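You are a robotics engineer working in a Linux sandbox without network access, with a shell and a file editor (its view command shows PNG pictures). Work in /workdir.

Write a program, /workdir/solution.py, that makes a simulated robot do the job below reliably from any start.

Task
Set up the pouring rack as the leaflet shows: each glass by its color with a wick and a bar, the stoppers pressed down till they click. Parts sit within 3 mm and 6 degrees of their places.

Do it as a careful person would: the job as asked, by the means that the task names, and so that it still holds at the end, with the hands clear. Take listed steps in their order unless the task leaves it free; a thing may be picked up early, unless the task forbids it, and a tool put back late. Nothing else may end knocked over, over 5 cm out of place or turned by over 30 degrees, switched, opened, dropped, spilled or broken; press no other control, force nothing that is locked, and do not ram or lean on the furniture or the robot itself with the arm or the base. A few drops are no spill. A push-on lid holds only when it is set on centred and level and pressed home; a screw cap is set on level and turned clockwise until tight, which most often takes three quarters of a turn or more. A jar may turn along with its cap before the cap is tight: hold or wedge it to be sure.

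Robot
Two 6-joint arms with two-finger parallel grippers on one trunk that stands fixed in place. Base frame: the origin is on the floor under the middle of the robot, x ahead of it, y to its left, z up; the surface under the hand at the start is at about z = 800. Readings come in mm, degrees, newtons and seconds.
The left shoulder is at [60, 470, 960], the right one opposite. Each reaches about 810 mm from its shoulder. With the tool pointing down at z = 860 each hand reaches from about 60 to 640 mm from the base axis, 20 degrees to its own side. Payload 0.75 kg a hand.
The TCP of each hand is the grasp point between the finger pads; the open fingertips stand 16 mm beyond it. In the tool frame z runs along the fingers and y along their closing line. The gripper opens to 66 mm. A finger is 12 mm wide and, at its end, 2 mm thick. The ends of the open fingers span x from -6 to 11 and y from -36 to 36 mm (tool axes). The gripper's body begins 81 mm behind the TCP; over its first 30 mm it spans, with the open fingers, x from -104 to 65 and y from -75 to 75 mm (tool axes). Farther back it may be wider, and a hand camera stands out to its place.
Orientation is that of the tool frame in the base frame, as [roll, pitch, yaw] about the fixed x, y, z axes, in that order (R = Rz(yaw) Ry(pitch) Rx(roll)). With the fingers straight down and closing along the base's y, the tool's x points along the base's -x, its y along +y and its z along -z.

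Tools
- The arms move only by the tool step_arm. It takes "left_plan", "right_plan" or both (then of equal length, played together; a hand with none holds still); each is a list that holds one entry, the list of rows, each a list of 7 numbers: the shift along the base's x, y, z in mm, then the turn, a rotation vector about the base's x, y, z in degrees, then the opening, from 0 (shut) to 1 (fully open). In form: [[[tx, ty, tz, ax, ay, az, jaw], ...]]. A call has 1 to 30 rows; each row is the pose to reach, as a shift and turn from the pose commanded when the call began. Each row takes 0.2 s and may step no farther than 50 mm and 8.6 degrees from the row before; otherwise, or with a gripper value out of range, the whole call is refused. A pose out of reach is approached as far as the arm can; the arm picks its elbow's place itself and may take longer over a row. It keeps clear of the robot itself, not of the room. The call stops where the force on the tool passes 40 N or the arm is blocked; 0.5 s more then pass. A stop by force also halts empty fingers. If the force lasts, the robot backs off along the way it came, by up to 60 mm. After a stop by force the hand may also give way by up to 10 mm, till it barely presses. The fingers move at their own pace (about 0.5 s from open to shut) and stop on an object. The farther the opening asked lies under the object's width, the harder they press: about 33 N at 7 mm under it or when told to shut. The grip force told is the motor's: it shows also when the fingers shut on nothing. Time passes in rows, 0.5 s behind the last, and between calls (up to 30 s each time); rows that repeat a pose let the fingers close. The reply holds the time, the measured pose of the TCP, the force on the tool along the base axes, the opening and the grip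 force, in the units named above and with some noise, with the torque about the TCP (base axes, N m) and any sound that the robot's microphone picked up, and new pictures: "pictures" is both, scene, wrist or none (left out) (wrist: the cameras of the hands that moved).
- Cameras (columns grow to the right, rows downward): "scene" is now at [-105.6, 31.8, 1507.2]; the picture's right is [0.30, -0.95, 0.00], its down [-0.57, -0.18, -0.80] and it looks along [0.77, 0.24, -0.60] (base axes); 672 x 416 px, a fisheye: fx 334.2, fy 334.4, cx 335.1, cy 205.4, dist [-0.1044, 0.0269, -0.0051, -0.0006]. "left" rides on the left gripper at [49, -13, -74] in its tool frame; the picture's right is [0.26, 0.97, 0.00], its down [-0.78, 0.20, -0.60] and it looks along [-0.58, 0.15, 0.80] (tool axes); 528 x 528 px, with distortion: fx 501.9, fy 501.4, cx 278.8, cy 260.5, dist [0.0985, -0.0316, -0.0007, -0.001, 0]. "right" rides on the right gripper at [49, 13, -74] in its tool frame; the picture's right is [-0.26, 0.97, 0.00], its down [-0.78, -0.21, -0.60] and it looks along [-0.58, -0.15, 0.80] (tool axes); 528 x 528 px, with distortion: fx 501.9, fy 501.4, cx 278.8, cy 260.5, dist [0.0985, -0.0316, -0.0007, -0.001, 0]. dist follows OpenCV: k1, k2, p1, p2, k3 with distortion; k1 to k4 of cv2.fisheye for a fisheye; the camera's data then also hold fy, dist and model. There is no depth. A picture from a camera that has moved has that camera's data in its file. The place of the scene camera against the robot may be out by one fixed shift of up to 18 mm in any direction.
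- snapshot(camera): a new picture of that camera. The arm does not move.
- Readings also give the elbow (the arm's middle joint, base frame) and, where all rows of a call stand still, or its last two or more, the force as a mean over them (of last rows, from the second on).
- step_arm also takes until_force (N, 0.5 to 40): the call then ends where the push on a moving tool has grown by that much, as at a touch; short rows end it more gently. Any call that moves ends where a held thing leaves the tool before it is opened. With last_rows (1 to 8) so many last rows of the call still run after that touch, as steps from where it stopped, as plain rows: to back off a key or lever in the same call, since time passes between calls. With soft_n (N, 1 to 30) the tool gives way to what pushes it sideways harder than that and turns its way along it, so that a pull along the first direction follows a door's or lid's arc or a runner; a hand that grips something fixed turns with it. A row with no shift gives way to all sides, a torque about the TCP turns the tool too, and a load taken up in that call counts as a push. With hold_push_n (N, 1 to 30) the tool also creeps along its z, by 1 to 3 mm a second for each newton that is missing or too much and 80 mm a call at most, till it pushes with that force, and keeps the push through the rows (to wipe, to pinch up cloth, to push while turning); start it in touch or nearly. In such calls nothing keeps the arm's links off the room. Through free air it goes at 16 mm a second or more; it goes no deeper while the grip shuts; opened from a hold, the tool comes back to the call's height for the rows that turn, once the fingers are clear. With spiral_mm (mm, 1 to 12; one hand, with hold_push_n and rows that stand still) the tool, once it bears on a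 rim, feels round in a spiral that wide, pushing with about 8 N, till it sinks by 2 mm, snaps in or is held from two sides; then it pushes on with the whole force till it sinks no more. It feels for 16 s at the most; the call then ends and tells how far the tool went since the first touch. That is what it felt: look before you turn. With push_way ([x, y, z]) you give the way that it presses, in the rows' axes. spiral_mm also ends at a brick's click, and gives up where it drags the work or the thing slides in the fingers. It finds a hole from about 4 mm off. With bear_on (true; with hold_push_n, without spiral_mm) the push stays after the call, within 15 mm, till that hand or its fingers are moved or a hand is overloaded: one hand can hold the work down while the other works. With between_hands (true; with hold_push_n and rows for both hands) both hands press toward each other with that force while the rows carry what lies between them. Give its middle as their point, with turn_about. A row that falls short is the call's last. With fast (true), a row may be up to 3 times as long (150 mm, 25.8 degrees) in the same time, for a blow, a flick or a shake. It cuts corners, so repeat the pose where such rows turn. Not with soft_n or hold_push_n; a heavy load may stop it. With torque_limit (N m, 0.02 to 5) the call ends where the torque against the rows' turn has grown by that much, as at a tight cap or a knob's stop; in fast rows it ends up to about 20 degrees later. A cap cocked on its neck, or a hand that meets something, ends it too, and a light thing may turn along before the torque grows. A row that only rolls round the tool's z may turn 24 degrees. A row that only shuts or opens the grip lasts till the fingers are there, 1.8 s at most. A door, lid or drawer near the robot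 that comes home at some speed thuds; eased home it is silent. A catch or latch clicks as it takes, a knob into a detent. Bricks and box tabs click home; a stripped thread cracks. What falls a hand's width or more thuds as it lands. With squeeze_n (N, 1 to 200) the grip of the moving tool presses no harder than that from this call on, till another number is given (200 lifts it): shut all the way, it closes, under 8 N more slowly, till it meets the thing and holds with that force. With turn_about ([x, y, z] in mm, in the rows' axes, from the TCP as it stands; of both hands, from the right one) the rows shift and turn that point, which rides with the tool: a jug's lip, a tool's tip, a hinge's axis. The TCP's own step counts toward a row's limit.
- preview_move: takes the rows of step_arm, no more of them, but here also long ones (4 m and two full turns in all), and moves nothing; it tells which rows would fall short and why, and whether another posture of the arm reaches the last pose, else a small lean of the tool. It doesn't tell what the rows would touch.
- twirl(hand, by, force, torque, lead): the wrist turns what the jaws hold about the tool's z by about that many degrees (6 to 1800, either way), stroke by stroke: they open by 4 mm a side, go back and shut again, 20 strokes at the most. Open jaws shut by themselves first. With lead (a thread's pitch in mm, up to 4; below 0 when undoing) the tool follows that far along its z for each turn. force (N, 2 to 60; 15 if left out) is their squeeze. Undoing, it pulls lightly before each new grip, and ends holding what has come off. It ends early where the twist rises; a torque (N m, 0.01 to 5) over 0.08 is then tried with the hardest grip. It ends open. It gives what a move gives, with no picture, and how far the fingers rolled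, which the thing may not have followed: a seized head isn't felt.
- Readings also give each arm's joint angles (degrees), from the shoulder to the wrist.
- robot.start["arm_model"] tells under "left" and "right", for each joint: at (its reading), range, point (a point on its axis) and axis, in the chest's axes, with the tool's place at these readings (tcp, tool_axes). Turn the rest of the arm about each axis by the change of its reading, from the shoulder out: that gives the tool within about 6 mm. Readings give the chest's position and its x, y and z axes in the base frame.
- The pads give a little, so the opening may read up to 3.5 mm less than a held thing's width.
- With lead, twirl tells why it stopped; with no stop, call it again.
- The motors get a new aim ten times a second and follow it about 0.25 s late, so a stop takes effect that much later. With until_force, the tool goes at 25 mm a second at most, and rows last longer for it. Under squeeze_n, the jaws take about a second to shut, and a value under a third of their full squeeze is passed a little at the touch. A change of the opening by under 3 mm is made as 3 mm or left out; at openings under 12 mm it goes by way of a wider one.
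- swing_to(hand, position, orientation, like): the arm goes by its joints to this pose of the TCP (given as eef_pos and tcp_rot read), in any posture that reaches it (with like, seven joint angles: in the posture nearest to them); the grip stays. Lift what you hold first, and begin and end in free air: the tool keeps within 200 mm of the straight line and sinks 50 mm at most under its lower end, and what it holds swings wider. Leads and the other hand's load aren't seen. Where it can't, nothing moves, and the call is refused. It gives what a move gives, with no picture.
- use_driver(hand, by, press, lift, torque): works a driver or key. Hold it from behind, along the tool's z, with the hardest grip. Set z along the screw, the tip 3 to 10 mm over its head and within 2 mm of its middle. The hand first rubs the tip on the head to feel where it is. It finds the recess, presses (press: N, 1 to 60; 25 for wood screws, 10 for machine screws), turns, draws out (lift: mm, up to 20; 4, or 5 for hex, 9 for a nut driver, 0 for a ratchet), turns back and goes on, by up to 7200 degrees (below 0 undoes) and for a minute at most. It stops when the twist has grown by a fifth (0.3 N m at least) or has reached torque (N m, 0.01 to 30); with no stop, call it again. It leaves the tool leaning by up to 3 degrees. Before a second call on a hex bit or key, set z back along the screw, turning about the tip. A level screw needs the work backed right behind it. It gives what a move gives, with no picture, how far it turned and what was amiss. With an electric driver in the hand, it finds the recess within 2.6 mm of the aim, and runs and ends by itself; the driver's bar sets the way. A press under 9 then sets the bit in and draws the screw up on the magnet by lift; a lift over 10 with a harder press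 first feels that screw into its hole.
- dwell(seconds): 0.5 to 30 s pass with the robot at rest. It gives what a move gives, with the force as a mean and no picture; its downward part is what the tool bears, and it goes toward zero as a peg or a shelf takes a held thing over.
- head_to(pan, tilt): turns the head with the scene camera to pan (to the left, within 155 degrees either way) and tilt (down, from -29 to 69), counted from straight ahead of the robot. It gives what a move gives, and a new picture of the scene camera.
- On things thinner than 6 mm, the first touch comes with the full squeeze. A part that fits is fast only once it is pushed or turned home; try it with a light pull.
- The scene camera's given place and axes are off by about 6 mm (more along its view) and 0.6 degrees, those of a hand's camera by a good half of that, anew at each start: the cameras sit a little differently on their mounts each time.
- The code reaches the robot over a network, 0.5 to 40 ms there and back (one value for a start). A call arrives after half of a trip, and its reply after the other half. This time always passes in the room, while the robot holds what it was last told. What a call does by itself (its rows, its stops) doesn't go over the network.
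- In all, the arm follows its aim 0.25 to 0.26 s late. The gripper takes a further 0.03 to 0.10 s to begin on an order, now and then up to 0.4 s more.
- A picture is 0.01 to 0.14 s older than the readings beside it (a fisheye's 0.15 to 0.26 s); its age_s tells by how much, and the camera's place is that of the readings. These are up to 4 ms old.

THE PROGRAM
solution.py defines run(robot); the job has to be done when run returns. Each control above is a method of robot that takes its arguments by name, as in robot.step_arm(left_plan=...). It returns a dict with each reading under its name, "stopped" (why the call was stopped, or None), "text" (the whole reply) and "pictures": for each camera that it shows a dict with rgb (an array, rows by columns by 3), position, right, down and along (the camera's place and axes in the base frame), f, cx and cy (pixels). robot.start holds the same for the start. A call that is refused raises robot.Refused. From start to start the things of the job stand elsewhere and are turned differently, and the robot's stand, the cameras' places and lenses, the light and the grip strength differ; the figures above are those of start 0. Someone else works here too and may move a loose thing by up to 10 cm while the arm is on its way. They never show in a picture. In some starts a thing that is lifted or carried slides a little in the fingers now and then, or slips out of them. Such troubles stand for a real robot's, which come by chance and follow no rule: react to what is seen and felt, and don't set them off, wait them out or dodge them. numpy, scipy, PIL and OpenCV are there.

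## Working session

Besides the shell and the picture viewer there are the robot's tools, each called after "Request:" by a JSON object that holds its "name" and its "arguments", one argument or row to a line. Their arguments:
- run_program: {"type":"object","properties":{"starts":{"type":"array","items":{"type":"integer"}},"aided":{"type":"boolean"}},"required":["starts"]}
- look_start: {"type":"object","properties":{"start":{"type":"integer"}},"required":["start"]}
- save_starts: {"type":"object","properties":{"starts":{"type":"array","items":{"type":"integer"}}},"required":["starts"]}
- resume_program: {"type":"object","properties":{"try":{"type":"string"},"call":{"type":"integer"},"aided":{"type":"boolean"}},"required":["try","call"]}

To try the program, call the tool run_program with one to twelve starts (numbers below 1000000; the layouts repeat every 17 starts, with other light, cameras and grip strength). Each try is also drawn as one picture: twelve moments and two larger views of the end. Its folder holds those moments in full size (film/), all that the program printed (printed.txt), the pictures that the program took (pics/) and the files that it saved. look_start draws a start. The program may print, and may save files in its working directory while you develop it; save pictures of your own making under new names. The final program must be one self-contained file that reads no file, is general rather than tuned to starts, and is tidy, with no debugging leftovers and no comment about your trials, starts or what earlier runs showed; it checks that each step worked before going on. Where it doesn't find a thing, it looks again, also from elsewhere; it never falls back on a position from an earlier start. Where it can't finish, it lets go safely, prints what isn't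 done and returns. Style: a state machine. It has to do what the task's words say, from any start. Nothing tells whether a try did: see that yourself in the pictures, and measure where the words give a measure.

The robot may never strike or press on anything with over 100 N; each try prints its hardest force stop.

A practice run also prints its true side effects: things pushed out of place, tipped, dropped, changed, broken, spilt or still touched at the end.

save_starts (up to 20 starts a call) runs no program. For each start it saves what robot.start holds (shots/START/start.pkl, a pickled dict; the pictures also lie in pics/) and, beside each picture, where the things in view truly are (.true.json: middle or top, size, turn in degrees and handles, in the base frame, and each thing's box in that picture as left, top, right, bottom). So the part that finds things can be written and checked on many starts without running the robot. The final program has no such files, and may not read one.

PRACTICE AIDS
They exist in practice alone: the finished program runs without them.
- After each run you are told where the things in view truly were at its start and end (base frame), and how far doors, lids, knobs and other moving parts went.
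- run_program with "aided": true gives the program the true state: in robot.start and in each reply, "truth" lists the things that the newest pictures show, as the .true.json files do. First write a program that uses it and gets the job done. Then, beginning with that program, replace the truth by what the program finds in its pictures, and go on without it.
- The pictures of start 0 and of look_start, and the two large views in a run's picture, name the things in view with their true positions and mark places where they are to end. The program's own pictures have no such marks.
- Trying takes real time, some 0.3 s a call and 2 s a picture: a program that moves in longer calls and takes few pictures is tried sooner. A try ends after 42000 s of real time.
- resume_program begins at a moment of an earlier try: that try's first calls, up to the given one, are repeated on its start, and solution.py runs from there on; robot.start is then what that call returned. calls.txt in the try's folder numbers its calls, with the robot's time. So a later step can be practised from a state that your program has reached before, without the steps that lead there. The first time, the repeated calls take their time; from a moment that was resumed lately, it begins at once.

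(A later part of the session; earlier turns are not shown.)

```bash
cd /workdir; cat src/30_vision.py src/40_arm.py
```

```text
# ------------------------------------------------------------------------------------ vision

def camera_pose(picture):
    u, _, vt = np.linalg.svd(np.c_[picture["right"], picture["down"], picture["along"]])
    return pose(picture["position"], u @ vt)


def sample(image, pixels):
    """The image at a list or a grid of pixels."""
    grid = pixels.astype(np.float32)[:, None] if pixels.ndim == 2 else pixels.astype(np.float32)
    values = cv2.remap(image, grid, None, cv2.INTER_LINEAR, borderMode=cv2.BORDER_REPLICATE) if grid.size else []
    return np.reshape(values, pixels.shape[:-1] + image.shape[2:]).astype(np.float32)


class Lens:
    """A camera, and the shapes (with poses in its axes) that ride in front of it."""

    def __init__(self, picture, riders=()):
        self.riders, self.size = riders, np.array(picture["rgb"].shape[1::-1])
        self.focal = np.array([picture["f"], picture["fy"]])
        self.middle = np.array([picture["cx"], picture["cy"]])
        self.dist, self.fisheye = np.array(picture["dist"]), picture["model"] == "fisheye"

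    def pixels(self, points):
        """Where points given in its axes appear."""
        x, y, z = np.moveaxis(points, -1, 0)
        x, y, k = x / np.maximum(z, 1), y / np.maximum(z, 1), self.dist
        r2 = x * x + y * y + 1e-12
        if self.fisheye:
            angle = np.arctan(r2 ** 0.5)
            scale = angle * np.polyval([*k[::-1], 1], angle ** 2) / r2 ** 0.5
            return np.stack([x * scale, y * scale], -1) * self.focal + self.middle
        scale = np.polyval([k[4], k[1], k[0], 1], np.minimum(r2, 1.5))
        bent = [x * scale + 2 * k[2] * x * y + k[3] * (r2 + 2 * x * x),
                y * scale + 2 * k[3] * x * y + k[2] * (r2 + 2 * y * y)]
        return np.stack(bent, -1) * self.focal + self.middle

    def shows(self, cameras, points, things=(), border=4):
        """Which points it shows from each of some poses, unhidden by the riders and the things."""
        local = apply(inv(cameras), points)
        pixels = self.pixels(local)
        shown = ((pixels > border) & (pixels < self.size - 1 - border)).all(-1)
        points, eyes = np.broadcast_arrays(points, cameras[..., None, :3, 3])
        for group, targets, origins, margin in ((self.riders, local, 0 * local, 0.6), (things, points, eyes, -0.2)):
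            for shape, T in group:
                shown[shown] = ~shape.hides(apply(inv(T), targets[shown]), apply(inv(T), origins[shown]), margin)
        return shown


class View(Lens):
    """A picture and the true pose of its camera."""

    def __init__(self, picture, camera, riders=()):
        super().__init__(picture, riders)
        self.pose = camera
        self.image = cv2.GaussianBlur(picture["rgb"].astype(np.uint16) * 256, (0, 0), 0.7)
        self.light = cv2.GaussianBlur(cv2.transform(picture["rgb"], np.full((1, 3), 1 / 3)), (0, 0), 5)
        shade = np.log(self.image[:, ::3] / 256 + 25)
        self.grain = max(float(np.median(norm(shade[2:] - shade[:-2], axis=-1))), 0.015)

    def project(self, points):
        return self.pixels((points - self.pose[:3, 3]) @ self.pose[:3, :3])

    def rgb(self, pixels):
        return sample(self.image, pixels) / 256

    def shade(self, pixels):
        return np.log(self.rgb(pixels) + 25)

    def outline(self, shape, T, things):
        edges = shape.outline(apply(inv(T), self.pose[None, :3, 3])[0])
        return edges[self.shows(self.pose, apply(T, edges[:, :3]), things)]

    def colours(self, points, things):
        """The colours of those points that it shows."""
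        return self.rgb(self.project(points[self.shows(self.pose, points, things)]))

    def ridge(self, points, aside, things):
        """Of those points of a line that it shows from the side, which differ in colour from what lies around."""
        across = np.cross(unit(points[-1] - points[0]), unit(points[0] - self.pose[:3, 3]))
        points = points[self.shows(self.pose, points, things) & (norm(across) > 0.18)]
        across = aside * unit(across)
        left, middle, right = (self.shade(self.project(points + side * across)) for side in (-1, 0, 1))
        contrast = np.minimum(norm(middle - left, axis=1), norm(middle - right, axis=1))
        return contrast > np.maximum(0.15, 1.5 * norm(left - right, axis=1))

    def profiles(self, edges, T, offsets):
        """The contrast across each edge at offsets (px) from it, and how far it moves as T is twisted."""
        pixels = self.project(apply(T, edges[:, :3]))
        along = unit(self.project(apply(T, edges[:, :3] + 0.05 * edges[:, 3:])) - pixels)
        across = np.c_[along[:, 1], -along[:, 0]]
        moved = self.project(apply(T @ twist(0.01 * np.eye(6)), edges[:, :3])) - pixels
        grid = pixels[:, None] + offsets[:, None] * across[:, None]
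        steps = [self.rgb(grid + (aside * along + across)[:, None])
                 - self.rgb(grid + (aside * along - across)[:, None]) for aside in (-2, 0, 2)]
        contrast = norm(np.mean(steps, 0), axis=-1) - 0.7 * norm(np.std(steps, 0), axis=-1)
        noise = 3 * self.grain * (sample(self.light, pixels)[:, None] + 25)
        return np.maximum(contrast, 0) / noise, (moved * across).sum(-1).T / 0.01


class Fit:
    """The pose at which a shape's edges match those in some views.

    `prior` is the covariance of the guess. `matched` is the share of the visible edges that were
    found, `worst` that share in the view where it is least. Neighbouring points of an edge err
    alike, so they count as no more than so many `clues`.
    """

    def __init__(self, shape, guess, prior, views, things=(), clues=np.inf):
        self.shape, self.pose, self.guess, self.views, self.clues = shape, guess, guess, views, clues
        self.covariance, self.firmness, self.found = prior, inv(prior), []
        self.matched = self.worst = 0.0
        for stage in (self.search, self.refine):
            self.edges = [view.outline(shape, self.pose, things) for view in views]
            if sum(map(len, self.edges)) < 10:
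                return
            stage()

    def profiles(self, offsets, every=1):
        pairs = [view.profiles(edges[::every], self.pose, offsets)
                 for view, edges in zip(self.views, self.edges) if len(edges)]
        return (np.vstack(column) for column in zip(*pairs))

    def search(self):
        """Narrows a cloud of trial poses down on the best match."""
        draws = np.random.default_rng(0).normal(size=(3000, 6))
        cloud, offsets = self.covariance * 1.7, np.arange(-50.0, 51)
        for _ in range(6):
            contrast, slopes = self.profiles(offsets, sum(map(len, self.edges)) // 200 + 1)
            trials = draws @ np.linalg.cholesky(cloud).T
            shifts = trials @ slopes.T
            blur = np.clip(shifts.std() / 6, 0.7, 4)
            reward = cv2.GaussianBlur(contrast ** 2 / (1 + contrast ** 2), (0, 1), blur)
            scores = reward[np.arange(len(reward)), np.clip(np.rint(shifts) + 50, 0, 100).astype(int)].mean(1)
            strayed = untwist(inv(self.guess) @ self.pose) + trials
            best = trials[np.argsort(np.log(scores + 1e-6) - 0.008 * (strayed @ self.firmness * strayed).sum(1))[-30:]]
            self.pose = self.pose @ twist(best[-8:].mean(0))
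            cloud = np.cov(best.T) + 0.1 * cloud

    def refine(self):
        offsets = np.arange(-5, 5.1, 0.5)
        for window in (2.5, 2.0, 1.5, 1.5):
            contrast, slopes = self.profiles(offsets)
            before, peak, after = contrast[:, :-2], contrast[:, 1:-1], contrast[:, 2:]
            weighted = np.sqrt(peak) * (peak >= np.maximum(before, after)) * np.exp(-0.5 * (offsets[1:-1] / window) ** 2)
            pick = np.arange(len(peak)), weighted.argmax(1)
            before, peak, after = before[pick], peak[pick], after[pick]
            found = offsets[1:-1][pick[1]] + 0.25 * np.clip((before - after) / (before - 2 * peak + after - 1e-6), -1, 1)
            trust = peak ** 2 / (1 + peak ** 2) * (weighted[pick] > 0)
            strayed, step = untwist(inv(self.guess) @ self.pose), np.zeros(6)
            for _ in range(5):
                misses = found - slopes @ step
                weights = trust * min(1, self.clues / len(trust)) / (1 + (misses / (0.4 * window)) ** 2) ** 2
                self.covariance = inv(slopes.T * weights @ slopes + self.firmness)
                step = self.covariance @ (slopes.T @ (weights * found) - self.firmness @ strayed)
            self.pose = self.pose @ twist(step)
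        hits = (abs(misses) < 1.2) & (trust > 0.35)
        by_view = np.split(hits, np.cumsum([len(edges) for edges in self.edges]))
        self.matched, self.worst = hits.mean(), min(some.mean() for some in by_view if len(some) > 4)
        self.found = [edges[some] for edges, some in zip(self.edges, by_view)]

    def explained(self):
        """How many pixels of the views lie at the edges that were found, each counted once."""
        total = 0
        for view, edges in zip(self.views, self.found):
            ends = edges[:, None, :3] + self.shape.spacing * edges[:, None, 3:] * [[-0.5], [0.5]]
            mask = np.zeros(view.size[::-1], np.uint8)
            total += cv2.polylines(mask, list(np.int32(view.project(apply(self.pose, ends)))), False, 1, 3).sum()
        return total


def scan(view, shape, levels, centre, reach, yaws, rest=np.eye(4), step=2.0, count=1):
    """Scores and poses, best first, at which the shape's outline from above matches the view.

    The search covers a square that reaches so far from `centre`, with the shape resting on each of the levels.
    """
    face = shape.outline(apply(inv(rest), 1e5 * Z[None])[0])
    points, ways = apply(rest, face[:, :3]), face[:, 3:] @ rest[:3, :3].T
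    height = points[(norm(points[:, :2], axis=1) + 0.01 * points[:, 2]).argmax(), 2]
    points, ways = (rows[abs(points[:, 2] - height) < 6] for rows in (points, ways))
    rim = int(norm(points[:, :2], axis=1).max() / step) + 2
    cells = int(reach / step)
    offsets = np.arange(-cells - rim, cells + rim + 1) * step
    ground = np.stack(np.meshgrid(centre[0] + offsets, centre[1] + offsets, 0.0, indexing="ij"), -1)[:, :, 0]
    trials, scores = list(itertools.product(levels, yaws)), []
    for level in levels:
        pixels = view.project(ground + (level + height) * Z)
        flat = view.shade(pixels)
        slope = (cv2.Sobel(flat, cv2.CV_32F, 0, 1) + 1j * cv2.Sobel(flat, cv2.CV_32F, 1, 0)) / 4
        field = (slope ** 2).sum(-1) / ((abs(slope) ** 2).sum(-1) + (4 * view.grain) ** 2)
        field *= ((pixels > 3) & (pixels < view.size - 4)).all(-1)
        field = cv2.GaussianBlur(np.dstack([field.real, field.imag]).astype(np.float32), (0, 0), 0.6)
        for yaw in yaws:
            R = about(Z, yaw)
            i, j = np.rint((points @ R.T)[:, :2] / step + rim).astype(int).T
            doubled = 2 * np.radians(heading(ways @ R.T) + 90)
            stencil = np.zeros((2 * rim + 1, 2 * rim + 1, 2), np.float32)
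            np.add.at(stencil, (i, j), np.c_[np.cos(doubled), np.sin(doubled)] / len(points))
            scores.append(cv2.matchTemplate(field, stencil, cv2.TM_CCORR))
    best, which, poses = np.max(scores, 0), np.argmax(scores, 0), []
    for _ in range(count):
        i, j = np.unravel_index(best.argmax(), best.shape)
        level, yaw = trials[which[i, j]]
        poses.append((best[i, j], upright(ground[i + rim, j + rim] + level * Z, yaw) @ rest))
        cv2.circle(best, (int(j), int(i)), int(0.7 * rim), -1.0, -1)
    return poses


# -------------------------------------------------------------------------------------- arms

class Kinematics:
    """An arm as its motors read it. With all joints at zero it points straight up."""

    def __init__(self, model, chest):
        points = np.array(model["point"]) + chest
        self.shoulder = points[1]
        upper = points[3] - points[1]
        self.upper = norm(upper)
        self.crank = np.degrees(np.arctan2(norm(upper[:2]), upper[2])) - model["at"][1]
        self.fore = norm(points[5] - points[3])
        self.hand = norm(np.array(model["tcp"]) + chest - points[5])

    def frames(self, q):
        """Joint axes, elbow, wrist and tool pose."""
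        waist = about(Z, q[..., 0])
        fore = waist @ about(Y, q[..., 1] + q[..., 2])
        rolled = fore @ about(Z, q[..., 3])
        tool = rolled @ about(Y, q[..., 4]) @ about(Z, q[..., 5])
        elbow = self.shoulder + self.upper * (waist @ about(Y, q[..., 1] + self.crank))[..., 2]
        wrist = elbow + self.fore * fore[..., 2]
        axes = np.stack([waist[..., 2], waist[..., 1], waist[..., 1],
                         fore[..., 2], rolled[..., 1], tool[..., 2]], -2)
        return axes, elbow, wrist, pose(wrist + self.hand * tool[..., 2], tool)

    def forward(self, q):
        return self.frames(q)[3]

    def inverse(self, T):
        """Joints for tool poses; beyond its reach the arm comes out stretched."""
        d = T[..., :3, 3] - self.hand * T[..., :3, 2] - self.shoulder
        out, up = norm(d[..., :2], axis=-1), d[..., 2]
        cosine = (out ** 2 + up ** 2 - self.upper ** 2 - self.fore ** 2) / (2 * self.upper * self.fore)
        bend = np.arccos(np.clip(cosine, -1, 1))
        raised = np.arctan2(out, up) - np.arctan2(self.fore * np.sin(bend), self.upper + self.fore * np.cos(bend))
        waist, shoulder, elbow = heading(d), np.degrees(raised) - self.crank, np.degrees(bend) + self.crank
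        M = np.swapaxes(about(Z, waist) @ about(Y, shoulder + elbow), -1, -2) @ T[..., :3, :3]
        return np.stack([waist, shoulder, elbow, heading(M[..., :2, 2]), tilt(M),
                         np.degrees(np.arctan2(M[..., 2, 1], -M[..., 2, 0]))], -1)

    def sinking(self, q):
        """Per mm that the wrist sinks, how it moves outward by the elbow alone and by the shoulder alone."""
        axes, elbow, wrist, _ = self.frames(q)
        ways = [unit(np.cross(axes[..., 1, :], wrist - pivot)) for pivot in (elbow, self.shoulder)]
        return [way / np.maximum(-way[..., 2:], 0.3) * [1, 1, 0] for way in ways]

    def way_down(self, q):
        """Per mm of height, whence the tool comes down with all its main joints turning forward."""
        by_elbow, by_shoulder = self.sinking(q)
        share = 0.4 / np.maximum(norm(by_elbow - by_shoulder, axis=-1, keepdims=True), 0.8)
        return Z - share * by_elbow - (1 - share) * by_shoulder - 0.12 * about(Z, q[..., 0])[..., 1]

    def torques(self, q, force):
        """Torques (N m) about the joints of a force on the tool."""
        axes, elbow, wrist, tool = self.frames(q)
        levers = tool[:3, 3] - [self.shoulder, self.shoulder, elbow, wrist, wrist, wrist]
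        return (axes * np.cross(levers, force)).sum(-1) / 1000

    def gravity(self, q):
        """Rough torques (N m) of the arm's weight about its joints."""
        axes, elbow, wrist, tool = self.frames(q)
        masses = [(1, 0.8, 0.3 * self.shoulder + 0.7 * elbow), (2, 0.63, 0.45 * elbow + 0.55 * wrist),
                  (5, 0.72, apply(tool, np.array([[-12.0, 0, -115]]))[..., 0, :])]
        pivots = [self.shoulder, self.shoulder, elbow, wrist, wrist, wrist]
        torques = np.zeros(q.shape)
        for last, mass, centre in masses:
            for j in range(1, last + 1):
                moment = np.cross(centre - pivots[j], -9.81e-3 * mass * Z)
                torques[..., j] += (axes[..., j, :] * moment).sum(-1)
        return torques


class Calibration:
    """Where the tool and its camera truly are, learnt from pictures of the rack.

    The parameters are the arm's stand (6), joint offsets (6), give per N m (6) and camera mount (6).
    """

    SPREAD = np.array([12, 12, 3, .3, .3, 1.5, .1, 2, 2, 2, 2, 2,
                       .01, .15, .2, .5, .5, .01, 3, 3, 3, .35, .35, .35])
    UNEXPLAINED = np.diag([.2, .2, .2, .05, .05, .05]) ** 2

    def __init__(self, kinematics, mount):
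        self.kin, self.nominal_mount = kinematics, mount
        self.params = np.zeros(24)
        self.sightings = []

    def stand(self, params):
        return pose(self.kin.shoulder) @ twist(params[..., :6]) @ pose(-self.kin.shoulder)

    def flex(self, q, params):
        return params[..., 6:12] + params[..., 12:18] * self.kin.gravity(q)

    def tool(self, q, params=None):
        params = self.params if params is None else params
        return self.stand(params) @ self.kin.forward(q + self.flex(q, params))

    def mount(self, params=None):
        return self.nominal_mount @ twist((self.params if params is None else params)[..., 18:])

    def joints(self, T):
        """The readings at which the tool truly is at T."""
        q = true = self.kin.inverse(inv(self.stand(self.params)) @ T)
        for _ in range(2):
            q = true - self.flex(q, self.params)
        return q

    def add(self, q, known, seen, covariance):
        """Learns from a thing at a known pose that the camera saw at `seen` (camera axes) at the readings q."""
        self.sightings.append((q, known, inv(seen), inv(np.linalg.cholesky(covariance + self.UNEXPLAINED))))
        q, known, unseen, weight = (np.array(column) for column in zip(*self.sightings))
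        for _ in range(3):
            trials = (self.params + np.vstack([np.zeros(24), 1e-3 * np.eye(24)]))[:, None]
            errors = untwist(unseen @ inv(self.tool(q, trials) @ self.mount(trials)) @ known)
            errors = np.einsum("nij,tnj->tni", weight, errors)
            misfit = (errors[0] ** 2).sum(-1, keepdims=True)
            errors *= (1 + misfit / max(25, 4 * np.median(misfit))) ** -0.5
            slope = (errors[1:] - errors[0]).reshape(24, -1) / 1e-3
            normal = slope @ slope.T + np.diag(self.SPREAD ** -2)
            self.params = self.params - np.linalg.solve(
                normal, slope @ errors[0].ravel() + self.params * self.SPREAD ** -2)


class Trouble(Exception):
    """A step did not go as planned."""


class Arm:
    """Moves one arm to true poses, making up for its sag and for most of the friction in its joints."""

    LOWEST = np.array([-168, -98, 27, -150, 15, -171])
    HIGHEST = np.array([168, 66, 160, 150, 121, 171])
    EASE = np.array([5, 4, 9, 20, 5, 4])
    PACE = np.array([4, 4, 5, 7, 6, 8])
    SAG = np.array([0, 0.16, 0.2, 0.4, 0.4, 0])
    FRICTION = np.array([0.12, 0.05, 0.3, 0.15, 0.15, 0.25])
    FRICTION_PER_LOAD = np.array([0, 0.09, 0, 0, 0, 0])
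    TOUCH = 3.5

    def __init__(self, robot, side):
        self.robot, self.side = robot, side
        model, chest = robot.start["arm_model"][side], np.array(robot.start["chest position"])
        tool = pose(model["tcp"] + chest, Rotation.from_matrix(np.transpose(model["tool_axes"])).as_matrix())
        self.picture = robot.start["pictures"][side]
        self.kin = Kinematics(model, chest)
        self.cal = Calibration(self.kin, inv(tool) @ camera_pose(self.picture))
        self.parking = pose(self.kin.shoulder * [1, 0.92, 1] + [170, 0, 140], pointing(180, 0))
        self.play, self.opening = np.zeros(6), FULL_OPENING
        self.part = self.hold = self.taken = None
        self.sounds, self.unopposed = [], 2.0
        self.read(robot.start)

    def read(self, reply):
        R = Rotation.from_euler("xyz", reply[self.side + "_tcp_rot"], degrees=True).as_matrix()
        self.q = self.kin.inverse(pose(reply[self.side + "_eef_pos"], R))
        self.width, self.clock = reply[self.side + "_grip_width"], reply["clock"]
        self.force = reply.get(self.side + "_mean force", reply[self.side + "_wrist_force"])[2]
        if reply.get("heard"):
            self.sounds.append(reply["heard"])

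    @property
    def tool(self):
        return self.cal.tool(self.q)

    @property
    def load(self):
        """The shape that it holds, if any, with its pose in the tool frame."""
        return [(self.part.shape, self.hold)] if self.part else []

    @property
    def riders(self):
        """What its camera has in front of it."""
        back = inv(self.cal.mount())
        return [(shape, back @ T) for shape, T in [(fingers(round(self.width)), np.eye(4)), *self.load]]

    @property
    def push(self):
        """How much harder it bears down than on its last way down through free air."""
        return self.force - self.unopposed

    def strain(self, q):
        """How near postures are to the ends of the joints' ranges; infinite beyond them."""
        room = np.minimum(q - self.LOWEST, self.HIGHEST - q) / self.EASE
        return np.where(room < 0, np.inf, 1.5 * np.exp(-abs(room))).sum(-1)

    def aim(self, q, push=0.0):
        """The pose to command for the joints to get to q from the side that they come from, and to push down there."""
        torque = self.kin.gravity(q)
        friction = self.FRICTION + self.FRICTION_PER_LOAD * abs(torque)
        torque = torque + self.kin.torques(q, push * Z)
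        return self.kin.forward(q - self.SAG * torque + friction * self.play)

    def command(self, rows, rest=2, **how):
        rows = [[*map(float, row), self.opening / FULL_OPENING] for row in [*rows, *[rows[-1]] * rest]]
        reply = self.robot.step_arm(**{self.side + "_plan": [rows]}, **how)
        self.read(reply)
        if reply["stopped"] and "spiral_mm" not in how:
            raise Trouble(f"the {self.side} arm stopped: {reply['stopped']}")

    def follow(self, path, turning=True, push=0.0):
        """Goes through a list of joint readings; without `turning` by shifts alone, which are more exact."""
        aims, previous = [self.aim(self.q)], self.q
        for done, q in enumerate(path, 1):
            self.play = np.clip(self.play + (q - previous) / 0.1, -1, 1)
            aim, previous = self.aim(q, push * done / len(path)), q
            if not turning:
                aim = shifted(aims[0], (aim - aims[0])[:3] @ [0, 0, -self.kin.hand, 1])
            aims.extend(line(aims[-1], aim, 48, 8.3))
        for first in range(0, len(aims) - 1, 20):
            origin, poses = aims[first], np.array(aims[first + 1:first + 21])
            rows = np.c_[poses[:, :3, 3] - origin[:3, 3], rotvec(poses[:, :3, :3] @ origin[:3, :3].T)]
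            self.command(rows.round(4), rest=2 * (first + 21 >= len(aims)))

    def straight(self, *stops, step=10.0):
        """The joint readings along straight lines from one of some tool poses to the next."""
        return [q for a, b in zip(stops, stops[1:]) for q in self.cal.joints(line(a, b, step))]

    def swing(self, start, end):
        """The joint readings along a gently started and ended move from one posture to another."""
        count = int(1.3 * (abs(end - start) / self.PACE).max()) + 1
        return start + (end - start) * (1 - np.cos(np.pi * np.arange(1, count + 1) / count))[:, None] / 2

    def raised(self, T, height):
        """Tool poses so much higher, drawn toward the shoulder as far as the arm's reach demands."""
        T = shifted(T, np.multiply.outer(height, Z))
        wrist = T[..., :3, 3] - self.kin.hand * T[..., :3, 2] - self.cal.stand(self.cal.params)[:3] @ [*self.kin.shoulder, 1]
        out = wrist * [1, 1, 0]
        excess = norm(out, axis=-1) - np.sqrt((self.kin.upper + self.kin.fore - 9) ** 2 - wrist[..., 2] ** 2)
        return shifted(T, -np.maximum(excess, 0)[..., None] * unit(out))

    def rise(self, height):
        self.follow(self.straight(self.tool, self.raised(self.tool, height)))

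    def off(self, point, target):
        """The way from a point of the tool frame to a target."""
        return target - apply(self.tool, point[None])[0]

    def edge_on(self, shift):
        """Makes as much of a small shift as takes neither shoulder nor elbow back, where friction would hold them."""
        out, sink = about(Z, self.q[0])[:, 0], max(-shift[2], 0)
        allowed = np.clip(shift @ out, *(sink * way @ out for way in self.kin.sinking(self.q)))
        shift = np.r_[shift[:2], -sink] + (allowed - shift @ out) * out
        self.follow(self.straight(self.tool, shifted(self.tool, shift), step=8), turning=False)

    def close_in(self, point, target, R, height):
        """Brings a point of the tool frame down on a target from so high above it, with the tool's axes at R.

        It stops short where it touches something.
        """
        T = pose(target - R @ point, R)
        way = self.kin.way_down(self.cal.joints(T))
        top = shifted(T, height * way)
        self.follow(self.straight(self.tool, shifted(top, 6 * Z), top, shifted(T, 0.6 * height * way)))
        self.unopposed = min(self.force, self.unopposed + 1.5)
        for share in (0.3, 0.12, 0):
            if self.push < self.TOUCH:
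                self.edge_on(self.off(point, target + share * height * way))

    def lower(self, point, target, step=4.5):
        """Takes a point of the tool frame down to a target in short steps, or till it touches something."""
        height = -self.off(point, target)[2]
        for aim in np.linspace(height, 0, int(max(height, 0) / step) + 2)[1:]:
            if self.push < self.TOUCH:
                self.edge_on(self.off(point, target + aim * Z))

    def press(self, most, done):
        """Pushes down ever harder till done() or with so many N."""
        for _ in range(most // 2 + 1):
            if not done() and self.push < most:
                self.follow([self.q] * 2, push=4)

    def feel_in(self, width):
        """Feels round for the hole whose rim the part bears on."""
        self.command([np.zeros(6)], hold_push_n=8, spiral_mm=width, push_way=[0, 0, -1])

    def let_up(self):
        for _ in range(3):
            if self.push > 2:
                self.follow([self.q] * 2, push=-self.push)

    def grip(self, opening):
        if opening != self.opening:
            self.opening = opening
            self.command([np.zeros(6)])

    def look(self):
        self.picture = self.robot.snapshot(camera=self.side)["pictures"][self.side]
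        view = View(self.picture, self.tool @ self.cal.mount(), self.riders[:1])
        if self.part:
            self.check_hold(view)
            view.riders = self.riders
        return view

    def check_hold(self, view):
        """Finds how the part sits in the fingers.

        It counts as slid or swung only where that fits clearly better and explains more of the picture.
        A swing of the marker can be told only while its head does not hide its foot.
        """
        best, least, taken, shape = 0.5, 0, self.taken, self.part.shape
        for slide, swing, handicap in ((0.6, 1.2, 0), (3, 3, 0.12), (8, 15, 0.22)):
            prior = doubt([slide, 0.3, slide, 0.5, swing, 0.7], inv(taken) @ pose(FINGERTIPS - 6 * Z))
            fit = Fit(shape, self.tool @ taken, prior, [view], clues=30)
            if handicap and self.part.kind is MARKER and not any((edges[:, 2] < 20).any() for edges in fit.found):
                continue
            if fit.matched - handicap > best and fit.explained() > least:
                best, self.hold = fit.matched - handicap, inv(self.tool) @ fit.pose
                self.taken = self.hold if handicap else taken
            least = max(least, fit.explained(), 300)

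    def part_with(self):
        """Notes that it no longer holds its part, which is where it was last held."""
        part, self.part = self.part, None
        part.pose, part.held = self.tool @ self.hold, False
        return part

    def held(self, point):
        """Where a point of the held part is in the tool frame."""
        return apply(self.hold, point[None])[0]
```

```bash
cd /workdir; cat src/50_bench.py src/55_find.py src/60_plan.py
```

```text
# ------------------------------------------------------------------------------------- the bench

class Part:
    """A part where it was last seen, the seat that it is meant for and the place that it fills, if any."""

    def __init__(self, kind, T):
        self.kind, self.shape, self.pose = kind, kind.shape, T
        self.colour = self.seat = self.place = None
        self.held = False

    @property
    def centre(self):
        return apply(self.pose, self.shape.centre[None])[0]

    def __str__(self):
        return f"{self.seat + ' ' if self.seat else ''}{self.kind.name}"


class Place:
    """Where a part belongs, in the rack's frame, and the place that it rests on."""

    def __init__(self, kind, seat, height, below=None):
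        self.kind, self.seat, self.below = kind, seat, below
        self.local = upright([*SEATS.get(seat, (0, 0)), RACK_FLOOR + height], 90)
        self.part = None

    def fill(self, part):
        self.part, part.place = part, self

    def vacate(self):
        if self.part:
            self.part.place, self.part = None, None

    def under(self, kind):
        """The place of that kind in its seat, at or below it."""
        return self if self.kind is kind else self.below.under(kind)

    def __str__(self):
        return f"{self.kind.name} of the {self.seat} seat" if self.seat else self.kind.name


def leaflet_steps():
    """The places that each of the leaflet's steps fills."""
    steps, below = [], {}
    for kind, height in ((GLASS, 0), (WICK, GLASS_FLOOR), (BAR, RIM - BAR_FEET),
                         (STOPPER, RIM - BAR_FEET + BAR_HEIGHT)):
        below = {seat: Place(kind, seat, height, below.get(seat)) for seat in SEATS}
        steps.append(list(below.values()))
    return steps + [[Place(MARKER, None, 0)]]


class Bench:
    """What is known to stand on the table."""

    def __init__(self):
        self.rack = self.leaflet = None
        self.mats, self.parts, self.lost, self.empty_grips, self.uneven = [], [], [], [], []
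        self.dots, self.written_off = {}, Counter()

    def missing(self):
        """How many parts of each kind are still to be found."""
        return Counter({kind: kind.count for kind in KINDS}) - Counter(part.kind for part in self.parts) - self.written_off

    def loose(self):
        return [part for part in self.parts if not part.place and not part.held]

    def lose(self, part):
        self.parts.remove(part)
        self.lost.append(part)

    def phantom(self, kind, T):
        """Whether the fingers have twice shut on nothing where such a part seemed to be."""
        return sum(other is kind and norm((where - T)[:3, 3]) < 15 for other, where in self.empty_grips) > 1

    def in_front(self, points):
        """Which points lie over the table, and not beside or behind the leaflet."""
        beyond = BACKGROUND.distance(apply(inv(self.leaflet), points)) < -5
        return ~beyond & (points[:, 0] > np.mean(self.mats, 0)[0, 3] - 135)

    def on_rack(self, part):
        return self.level(apply(part.pose, part.shape.skin)).max() == TABLE + RACK_TOP

    def solids(self, *but):
        """The shapes, with poses, that may hide something."""
        things = [(part.shape, part.pose) for part in self.parts if part not in but and not part.held]
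        if self.rack is not None and RACK not in but:
            things.append((RACK, self.rack))
        return things + [(HOLDER, mat @ HOLDER_ON_MAT) for mat in self.mats[1:]]

    def obstacles(self, *but):
        things = [(UNSEEN if self.missing() else TABLETOP, pose(TABLE * Z)), *self.solids(*but)]
        things += [(BERTH, part.pose) for part in self.loose()
                   if part.kind is MARKER and part not in but and tilt(part.pose) < 10]
        return things + [(MAT, mat) for mat in self.mats] + [(BACKGROUND, self.leaflet)] * (self.leaflet is not None)

    def level(self, points):
        """The height of the table, mat or rack under some points."""
        points = points * [1, 1, 0] + (TABLE + 4) * Z
        slabs = [(RACK, self.rack, RACK_TOP), *((MAT, mat, MAT_THICKNESS) for mat in self.mats)]
        return TABLE + np.max([top * (shape.distance(apply(inv(T), points)) < 0) for shape, T, top in slabs], 0)

    def rested(self, part):
        """The pose to grip a part at: not sunk in what it rests on, and if it lies and is round, with y level."""
        skin, lying = apply(part.pose, part.shape.skin), part.kind.round and 10 < tilt(part.pose) < 170
        sunk = np.clip((self.level(skin) - skin[:, 2]).max() - 0.6, 0, 4) * (not self.on_rack(part))
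        return shifted(part.pose, sunk * Z) @ upright(np.zeros(3), heading(part.pose[2, :2]) * lying)

    def free_spots(self, part):
        """Flat spots on and between the mats, and the room round each."""
        corners = np.vstack([apply(mat, MAT.solids[0].corners) for mat in self.mats])
        spots = np.mgrid[200:650:10, -700:700:10, TABLE + 4:TABLE + 5].reshape(3, -1).T
        spots = spots[Hull(corners + (corners - corners.mean(0)) * [0, 0, 9]).distance(spots) < -22]
        spots[:, 2] = self.level(spots)
        radius = norm(part.shape.skin[:, :2], axis=1).max()
        rim = about(Z, np.arange(0, 360, 30))[..., 0] * (radius + 8)
        spots = spots[(self.level((spots[:, None] + rim).reshape(-1, 3)).reshape(-1, 12) == spots[:, 2:]).all(1)]
        room = np.min([shape.distance(apply(inv(T), spots + 10 * Z)) for shape, T in self.solids(part)], 0) - radius
        free = (room > 14) & (spots[:, 2] < TABLE + RACK_TOP)
        for spot in self.uneven:
            free &= norm(spots - spot, axis=1) > 45
        return spots[free], room[free]


def crowding(tools, bodies, things):
    """How close some shapes on the tool come to the things at each tool pose; infinite where it is too close.

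    Each body is a shape, its pose in the tool frame and the least gap that it needs.
    """
    costs, poses = np.zeros(tools.shape[:-2]).ravel(), tools.reshape(-1, 4, 4)
    for (shape, T, least), (other, where) in itertools.product(bodies, things):
        left = np.flatnonzero(np.isfinite(costs))
        room = (shape.gap(inv(where) @ poses[left] @ T, other, least + 15) - least) / 3.5
        costs[left] += np.where(room < 0, np.inf, 2 * np.exp(-abs(room)) - 2 * np.exp(-15 / 3.5))
    return costs.reshape(tools.shape[:-2])


# ------------------------------------------------------------------------------- finding things

def find_rack(view, centre, reach, yaws, levels=(TABLE,), spread=(4, 4, 8, 0.1, 0.1, 3)):
    guess = scan(view, RACK, levels, centre, reach, yaws, step=3)[0][1]
    return Fit(RACK, guess, doubt(spread), [view])


def find_mat(view, centre):
    """The mat near a point: roughly by its green, then by its edges."""
    ground = np.moveaxis(np.mgrid[-280:281:5, -340:341:5, 0:1], 0, -1)[:, :, 0] + [*centre, TABLE]
    red, green, _ = np.moveaxis(view.shade(view.project(ground)), -1, 0)
    share = cv2.blur(np.clip(green - red, -0.1, 0.1), (64, 41))[20:-20, 32:-32]
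    centre = ground[20:-20, 32:-32][np.unravel_index(share.argmax(), share.shape)]
    guesses = [scan(view, MAT, [TABLE], centre + aside * Y, 21, range(-20, 21, 2), step=3)[0] for aside in (-42, 0, 42)]
    return Fit(MAT, max(guesses, key=lambda guess: guess[0])[1], doubt([4, 4, 0.1, 0.1, 0.1, 2]), [view])


def unsure(kind, T, shift, lean, turn, pivot=None):
    """The covariance of a resting part that may be off by a shift, and lean or be turned about a point of it."""
    frame = pose(kind.shape.centre if pivot is None else pivot, T[:3, :3].T)
    return doubt([shift, shift, min(shift, 3), lean, lean, 0 if kind.round and tilt(T) < 10 else turn], frame)


def showing(views, shape, T, things, share=0.5):
    return [view for view in views if view.shows(view.pose, apply(T, shape.skin[::3]), things).mean() > share]


def colour(views, points, things):
    colours = np.vstack([view.colours(points, things) for view in views])
    return np.median(colours, 0) if len(colours) else np.full(3, np.nan)


def streak(views, T, things):
    """The share of a wick at T that differs from what is on either side of it."""
    ridge = np.concatenate([view.ridge(apply(T, WICK.swatch), 4, things) for view in views])
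    return ridge.sum() / (len(ridge) + 3)


def hints(bench, views, kind, rests):
    """Poses, best first, at which the views may show a part of this kind on the table, a mat or the rack."""
    found, height = [], TABLE + MAT_THICKNESS
    for view, rest in itertools.product(views, rests):
        eye, axis = view.pose[:3, 3], view.pose[:3, 2]
        centre = eye + axis * (height + 25 - eye[2]) / min(axis[2], -0.5)
        for score, T in scan(view, kind.shape, [height], centre, 180, kind.yaws(rest), rest, count=8):
            sight = apply(T, kind.shape.centre[None])[0] - eye
            for level in set(bench.level(ring(T[:3, 3], 8, 5)[:, :3])):
                at = shifted(T, sight * (level - height) / sight[2])
                if kind is WICK:
                    found.append((score + streak([view], at, ()), at))
                elif not kind.tint or kind.tint(*colour([view], apply(at, kind.swatch), ())):
                    found.append((score, at))
    return [T for _, T in sorted(found, key=lambda hint: -hint[0])]


def strays(bench, views, kind):
    """Poses of lost parts: where they were and, for those that stood above the rack, near there at the same height."""
    poses = [part.pose for part in bench.lost if part.kind is kind]
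    return poses + [T for was in poses if was[2, 3] > TABLE + RACK_TOP + 20 and tilt(was) < 15 for view in views[:4]
                    for _, T in scan(view, kind.shape, [was[2, 3]], was[:2, 3], 30, kind.yaws(np.eye(4)))]


def merit(bench, kind, fit, things):
    """How well a fit shows such a part.

    A wick has to show as a streak, and a bar has to be pale. A stopper has to be red all over, and
    not sunk in what it rests on. The marker's edges are faint, but its stick is redder than its plate.
    """
    if not fit.matched or kind is GLASS:
        return fit.matched
    if kind is WICK:
        return fit.matched - max(0.6 - streak(fit.views, fit.pose, things), 0)
    swatch = apply(fit.pose, kind.swatch)
    if kind is BAR:
        return fit.matched + (0.08 if kind.tint(*colour(fit.views, swatch, things)) else -0.3)
    if kind is MARKER:
        stick = apply(fit.pose, np.outer(np.arange(12, 46, 3), Z))
        wood, plate = (colour(fit.views, points, things) + 5 for points in (stick, swatch))
        return fit.matched + 0.12 - 0.25 * (wood[0] / wood[2] < 1.1 * plate[0] / plate[2])
    colours = np.vstack([view.colours(swatch, things) for view in fit.views])
    sunk = bench.level(fit.pose[None, :3, 3])[0] - apply(fit.pose, kind.shape.skin)[:, 2].min()
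    red = kind.tint(*colours.T).sum() / (len(colours) + 1)
    return fit.matched + red - 0.85 - 0.03 * np.clip(sunk - 1.5, 0, 3) - 0.08 * (tilt(fit.pose) > 135)


def best_fit(bench, kind, T, views, things):
    """The best match near a pose and its merit, allowing for parts that lean and a stopper that has fallen over."""
    for _ in range(1 + (kind is STOPPER)):
        guesses = [(T, unsure(kind, T, 3, 5, 5))]
        if kind is GLASS:
            guesses.append((T, unsure(kind, T, 3, 12, 5, RIM * Z)))
        if kind is WICK and bench.on_rack(Part(kind, T)):
            guesses.append((T, unsure(kind, T, 3, 12, 5, 0 * Z)))
        if kind is STOPPER:
            centre = apply(T, kind.shape.centre[None])[0]
            for rest, yaw in itertools.product(kind.rests, range(0, 360, 45)):
                if yaw == 0 or rest is kind.rests[1]:
                    guess = upright(centre - 7.7 * Z, yaw) @ rest
                    guesses.append((guess, unsure(kind, guess, 3, 3, 15)))
        fits = [Fit(kind.shape, guess, prior, views, things) for guess, prior in guesses]
        T = max(fits, key=lambda fit: merit(bench, kind, fit, things)).pose
    fit = Fit(kind.shape, T, unsure(kind, T, 1.5, 3, 5), views, things)
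    return fit.pose, merit(bench, kind, fit, things) * (len(showing(views, kind.shape, fit.pose, things)) > 1)


def discover(bench, views, kind, rests):
    """Adds to the bench such missing parts of a kind as the views show: clear ones at once, then the best of the rest."""
    tried, doubtful = [], []

    def vacant(T, overlap):
        centre = apply(T, kind.shape.centre[None])
        return bench.in_front(centre)[0] and all(
            kind.shape.gap(inv(where) @ T[None], shape, 5)[0] > -overlap
            and norm(apply(where, shape.centre[None]) - centre) > 13
            for shape, where in bench.solids() if not (kind is BAR and shape is WICK.shape))

    def accept(T):
        if bench.missing()[kind] and vacant(T, 3.5) and not bench.phantom(kind, T):
            part = Part(kind, T)
            part.colour = colour(views, apply(T, kind.swatch), bench.solids()) if kind is GLASS else None
            bench.parts.append(part)

    for T in strays(bench, views, kind) + hints(bench, views, kind, rests):
        if not bench.missing()[kind] or len(tried) > 40:
            break
        if any(norm((T - other)[:3, 3]) < 7 and T[:3, 2] @ other[:3, 2] > 0.9 for other in tried):
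            continue
        if vacant(T, 6) and len(seen := showing(views, kind.shape, T, bench.solids())) > 1:
            tried.append(T)
            T, sure = best_fit(bench, kind, T, seen, bench.solids())
            if sure > 0.76:
                accept(T)
            elif sure > 0.62:
                doubtful.append((sure, T))
    for _, T in sorted(doubtful, key=lambda pair: -pair[0]):
        accept(T)


def take_stock(bench, views, fallen=False):
    """Brings the bench's loose parts up to date with some views; tells whether any had moved.

    Stoppers may always have fallen over, other parts once they are lost or if `fallen` says so.
    """
    moved = False
    for part in bench.loose():
        things, before = bench.solids(part), part.pose
        if seen := showing(views, part.shape, before, things, 0.7):
            fit = Fit(part.shape, before, unsure(part.kind, before, 3, 3, 4), seen, things)
            if fit.worst < 0.3 or fit.matched < 0.5 and len(seen) > 1 and part.kind is not MARKER:
                bench.lose(part)
                moved = True
            elif len(seen) > 1:
                part.pose = fit.pose
                moved |= norm(apply(fit.pose - before, part.shape.centre[None])) > 6
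    for kind in bench.missing():
        discover(bench, views, kind, kind.rests[:1])
    for kind in bench.missing():
        if fallen or kind is STOPPER or any(part.kind is kind for part in bench.lost):
            discover(bench, views, kind, kind.rests[1:])
    taken = [part.seat for part in bench.parts if part.kind is GLASS]
    if glasses := [part for part in bench.parts if part.kind is GLASS and not part.seat]:
        seats = [seat for seat in SEATS if seat not in taken]
        hues, dots = (np.diff(np.log(np.array(colours) + 10)) for colours in
                      ([glass.colour for glass in glasses], [bench.dots[seat] for seat in seats]))
        for i, j in zip(*linear_sum_assignment(norm(hues[:, None] - dots, axis=-1) ** 2)):
            glasses[i].seat = seats[j]
    return moved


# ---------------------------------------------------------------------------------- planning

class Move:
    """One carry: an arm takes a part by a grip and sets it down at a pose, which may be a place in the rack."""

    def __init__(self, arm, part, grip, turn, to, place):
        self.arm, self.part, self.grip, self.turn, self.to, self.place = arm, part, grip, turn, to, place
        self.attempts = 0


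class Planner:
    """Chooses grips, ways and viewpoints that are within the arms' reach and clear of the things."""

    RELAY = 2.5

    def __init__(self, bench, arms):
        self.bench, self.arms = bench, arms
        self.setbacks = Counter()

    def rate(self, arm, part, T, holds, grip):
        """The cost of having the part at T, for each of its like turns and each of some tool poses in its frame."""
        tools = (T @ part.kind.turns)[:, None] @ holds
        q = arm.cal.joints(tools)
        slant = arm.kin.way_down(q) * 18
        costs = np.maximum(arm.strain(q), arm.strain(arm.cal.joints(shifted(tools, slant + 45 * Z))))
        things, left = self.bench.obstacles(part), np.isfinite(costs)
        costs[left] += 0.2 * crowding(tools[left], [(fingers(round(grip.width)), np.eye(4), 0.3)], things)
        bodies = [(HAND, np.eye(4), 7), (fingers(round(grip.opening)), np.eye(4), 1.2)]
        for share, height in ((0, 0), (1, 0), (0.3, 0), (0.6, 0), (1, 25), (0, 35)):
            left = np.isfinite(costs)
            passed = shifted(tools, share * slant + height * Z)[left]
            costs[left] += 0.28 * crowding(passed, bodies, [(part.shape, T), *things])
        return costs

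    def table(self, part, T):
        """The costs of having the part at T, by arm, like turn and grip."""
        grips = part.kind.grips
        costs = np.zeros((len(self.arms), len(part.kind.turns), len(grips)))
        for opening in {grip.opening for grip in grips}:
            which = [i for i, grip in enumerate(grips) if grip.opening == opening]
            for row, arm in zip(costs, self.arms):
                row[:, which] = self.rate(arm, part, T, np.array([grips[i].pose for i in which]), grips[which[0]])
        return costs

    def source(self, part):
        part.pose = self.bench.rested(part)
        setbacks = [[self.setbacks[part, arm, grip] for grip in part.kind.grips] for arm in self.arms]
        return self.table(part, part.pose) + np.array(setbacks)[:, None]

    def target(self, part, place):
        faults = [[grip.fault + self.setbacks[place, arm, grip] for grip in part.kind.grips] for arm in self.arms]
        return self.table(part, self.bench.rack @ place.local).min(1) + faults

    def relays(self, part):
        """Poses to put a part down at on its way: first those that both arms reach, then roomy ones."""
        spots, room = self.bench.free_spots(part)
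        reach = np.array([norm((spots - arm.kin.shoulder)[:, :2], axis=1) for arm in self.arms])
        near = reach[np.argmin([norm(part.centre - arm.kin.shoulder) for arm in self.arms])]
        for costs in (reach.max(0) - np.minimum(room, 50), abs(near - 430) / 3 - np.minimum(room, 110)):
            for _ in range(min(4, len(spots))):
                spot = spots[costs.argmin()]
                costs = costs + 1e3 * (norm(spots - spot, axis=1) < 35)
                for rest in part.kind.rests[:1 + (tilt(part.pose) > 25)]:
                    yield from upright(spot, part.kind.yaws(rest, 45)) @ rest

    def first_move(self, part, source, place, target):
        """The first move on a part's cheapest way to a place, given the costs at both ends; by relays if need be."""
        stops = [(self.bench.rack @ place.local, place, target, 0.0)]
        if (source.min(1) + target).min() > self.RELAY + 3:
            relays = [(T, self.table(part, T).min(1)) for T in self.relays(part)]
            for _ in range(2):
                onward = np.min([costs + rest for _, _, costs, rest in stops], 0)
                stops += [(T, None, costs, (costs + onward).min() + self.RELAY) for T, costs in relays]
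        totals = np.array([source + costs[:, None] + rest for _, _, costs, rest in stops])
        stop, arm, turn, grip = np.unravel_index(totals.argmin(), totals.shape)
        if np.isfinite(totals.min()):
            return Move(self.arms[arm], part, part.kind.grips[grip], part.kind.turns[turn], *stops[stop][:2])

    def next_move(self, parts, places):
        """A move toward filling one of the places with one of the parts; the hardest places come first."""
        sources = [self.source(part) for part in parts]
        targets = [self.target(parts[0], place) for place in places]
        costs = np.array([[min((source.min(1) + target).min(), 2 * self.RELAY + source.min() + target.min(), 50)
                           if part.seat in (None, place.seat) else 1e3 for target, place in zip(targets, places)]
                          for source, part in zip(sources, parts)])
        pairs = zip(*linear_sum_assignment(costs))
        for i, j in sorted(pairs, key=lambda pair: sources[pair[0]].min() - 0.5 * min(targets[pair[1]].min(), 9)):
            if move := self.first_move(parts[i], sources[i], places[j], targets[j]):
                parts[i].seat = parts[i].seat or places[j].seat
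                return move

    def aside(self, part):
        """A move that takes a part out of the way."""
        source = self.source(part)
        for T in reversed(list(self.relays(part))):
            totals = source + self.table(part, T).min(1)[:, None]
            arm, turn, grip = np.unravel_index(totals.argmin(), totals.shape)
            if np.isfinite(totals.min()) and norm(T[:3, 3] - part.pose[:3, 3]) > 50:
                return Move(self.arms[arm], part, part.kind.grips[grip], part.kind.turns[turn], T, None)

    def clearing(self, parts, places):
        """A move that takes aside the part that keeps all of some parts from their places."""
        for other in sorted(self.bench.loose(), key=lambda other: min(norm(other.centre - part.centre) for part in parts)):
            other.held = True
            helps = other not in parts and self.next_move(parts, places)
            other.held = False
            if helps and (move := self.aside(other)):
                return move

    def like_turn(self, move, T):
        """Of the poses like T, the best one at which to set down the part as it is held; or None."""
        costs = self.rate(move.arm, move.part, T, inv(move.arm.hold)[None], move.grip)[:, 0]
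        return T @ move.part.kind.turns[costs.argmin()] if np.isfinite(costs.min()) else None

    def bodies(self, arm, least):
        shapes = [(HAND, np.eye(4)), (fingers(round(arm.width)), np.eye(4)), *arm.load]
        return [(shape, T, least) for shape, T in shapes]

    def unease(self, arm, tools, least):
        """The cost of tool poses in free air."""
        costs = arm.strain(arm.cal.joints(tools))
        left = np.isfinite(costs)
        costs[left] += 0.5 * crowding(tools[left], self.bodies(arm, least), self.bench.obstacles())
        return costs

    def way(self, arm, T):
        """Joint readings that lead straight up, over the things and straight down to a tool pose; or None."""
        things, heights = self.bench.obstacles(), np.array([0, 30, 60, 100, 150, 210.0])
        ups, downs = (np.array([end, *arm.raised(end, heights[1:])]) for end in (arm.tool, T))
        for i, j in sorted(itertools.product(range(len(heights)), repeat=2), key=lambda pair: heights[list(pair)].sum()):
            start, end = arm.cal.joints(ups[i]), arm.cal.joints(downs[j])
            tools = arm.cal.tool(np.linspace(start, end, int(abs(end - start).max() / 1.5) + 2))
            far = np.min([norm(tools[:, :3, 3] - stop[:3, 3], axis=1) for stop in (arm.tool, T)], 0) > 70
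            if all(np.isfinite(crowding(poses, self.bodies(arm, least), things)).all()
                   for poses, least in ((tools[far], 24), (tools[~far], 8))):
                return [*arm.straight(*ups[:i + 1], step=16), *arm.swing(start, end),
                        *arm.straight(*downs[j::-1], step=16)]

    def vantages(self, arm, around, points, things):
        """Two tool poses above `around` that show some points well, from different sides; the nearer one last."""
        offsets = np.mgrid[-44:45:22, -44:45:22, 25:126:25].reshape(3, -1).T
        tools = shifted(around, offsets)
        costs = self.unease(arm, tools, 9) + norm(offsets, axis=1) / 45
        tools, costs = tools[np.isfinite(costs)], costs[np.isfinite(costs)]
        if len(tools) < 2:
            return []
        cameras, points = tools @ arm.cal.mount(), points[::len(points) // 50 + 1]
        shown = Lens(arm.picture, arm.riders).shows(cameras, points, things, border=25).mean(1)
        costs += 6 * (1 - shown / max(shown.max(), 0.01))
        sights = unit(cameras[:, :3, 3] - points.mean(0))
        parallax = np.degrees(norm(sights[:, None] - sights, axis=-1))
        pairs = 1.3 * costs + costs[:, None] + 4 * np.exp(-(parallax / 13) ** 2)
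        return tools[list(np.unravel_index(pairs.argmin(), pairs.shape))]

    def outlooks(self, arm, aim, distances, leans):
        """Tool poses that have a point in the upper, free half of the picture; their postures and costs."""
        distance, lean, azimuth = np.array(list(itertools.product(distances, leans, range(0, 360, 15)))).T
        R, camera = pointing(azimuth, lean), arm.cal.mount()
        tools = pose(aim - np.einsum("nij,nj->ni", R, apply(camera, np.outer(distance, [0, -0.17, 1]))), R)
        costs = self.unease(arm, tools, 20)
        left = np.isfinite(costs)
        return tools[left], arm.cal.joints(tools[left]), costs[left]

    def rack_views(self, arm, count):
        """Postures, as unlike as may be, from which the arm sees the rack; in a handy order."""
        aim = self.bench.rack[:3, 3] + RACK_TOP * Z
        _, q, costs = self.outlooks(arm, aim, (210, 250, 300), (-20, -5, 10, 25, 40))
        q, chosen = q[costs < max(2, np.median(costs))], [arm.q]
        for _ in range(count):
            chosen.append(q[norm((q[:, None] - chosen) / [1, 1, 1, 1.3, 1, 3], axis=-1).min(1).argmax()])
        return in_order(arm, chosen[1:])

    def tour(self, arm, spots, distance):
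        """Tool poses from which all that stands on these spots is seen three times."""
        aims = spots[np.linspace(0, len(spots) - 1, 14).astype(int)]
        outlooks = [self.outlooks(arm, aim, (distance, distance + 50), (0, 18, 35)) for aim in aims]
        tools, q, costs = map(np.concatenate, zip(*outlooks))
        cameras, points = tools @ arm.cal.mount(), np.vstack([spots, spots + 90 * Z])
        shown = Lens(arm.picture, arm.riders).shows(cameras, points, border=25)
        shown &= norm(points - cameras[:, None, :3, 3], axis=-1) < distance + 100
        shown = shown.reshape(len(q), 2, -1)
        shown = np.c_[shown[:, 0], shown.all(1)]
        wanted, chosen = np.full(len(points), 3), []
        while len(q) and len(chosen) < 14:
            gains = shown @ np.maximum(wanted, 0) ** 2 / (1 + 0.15 * costs)
            best = gains.argmax()
            if gains[best] < 0.06 * len(points):
                break
            chosen.append(q[best])
            wanted -= shown[best]
            shown[norm(cameras[:, :3, 3] - cameras[best, :3, 3], axis=1) < 50] = False
        return [arm.cal.tool(posture) for posture in in_order(arm, chosen)]


def in_order(arm, postures):
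    """The postures, each followed by the nearest of those left."""
    ordered, left = [arm.q], list(postures)
    while left:
        ordered.append(left.pop(np.argmin([(abs(q - ordered[-1]) / arm.PACE).max() for q in left])))
    return np.array(ordered[1:])
```

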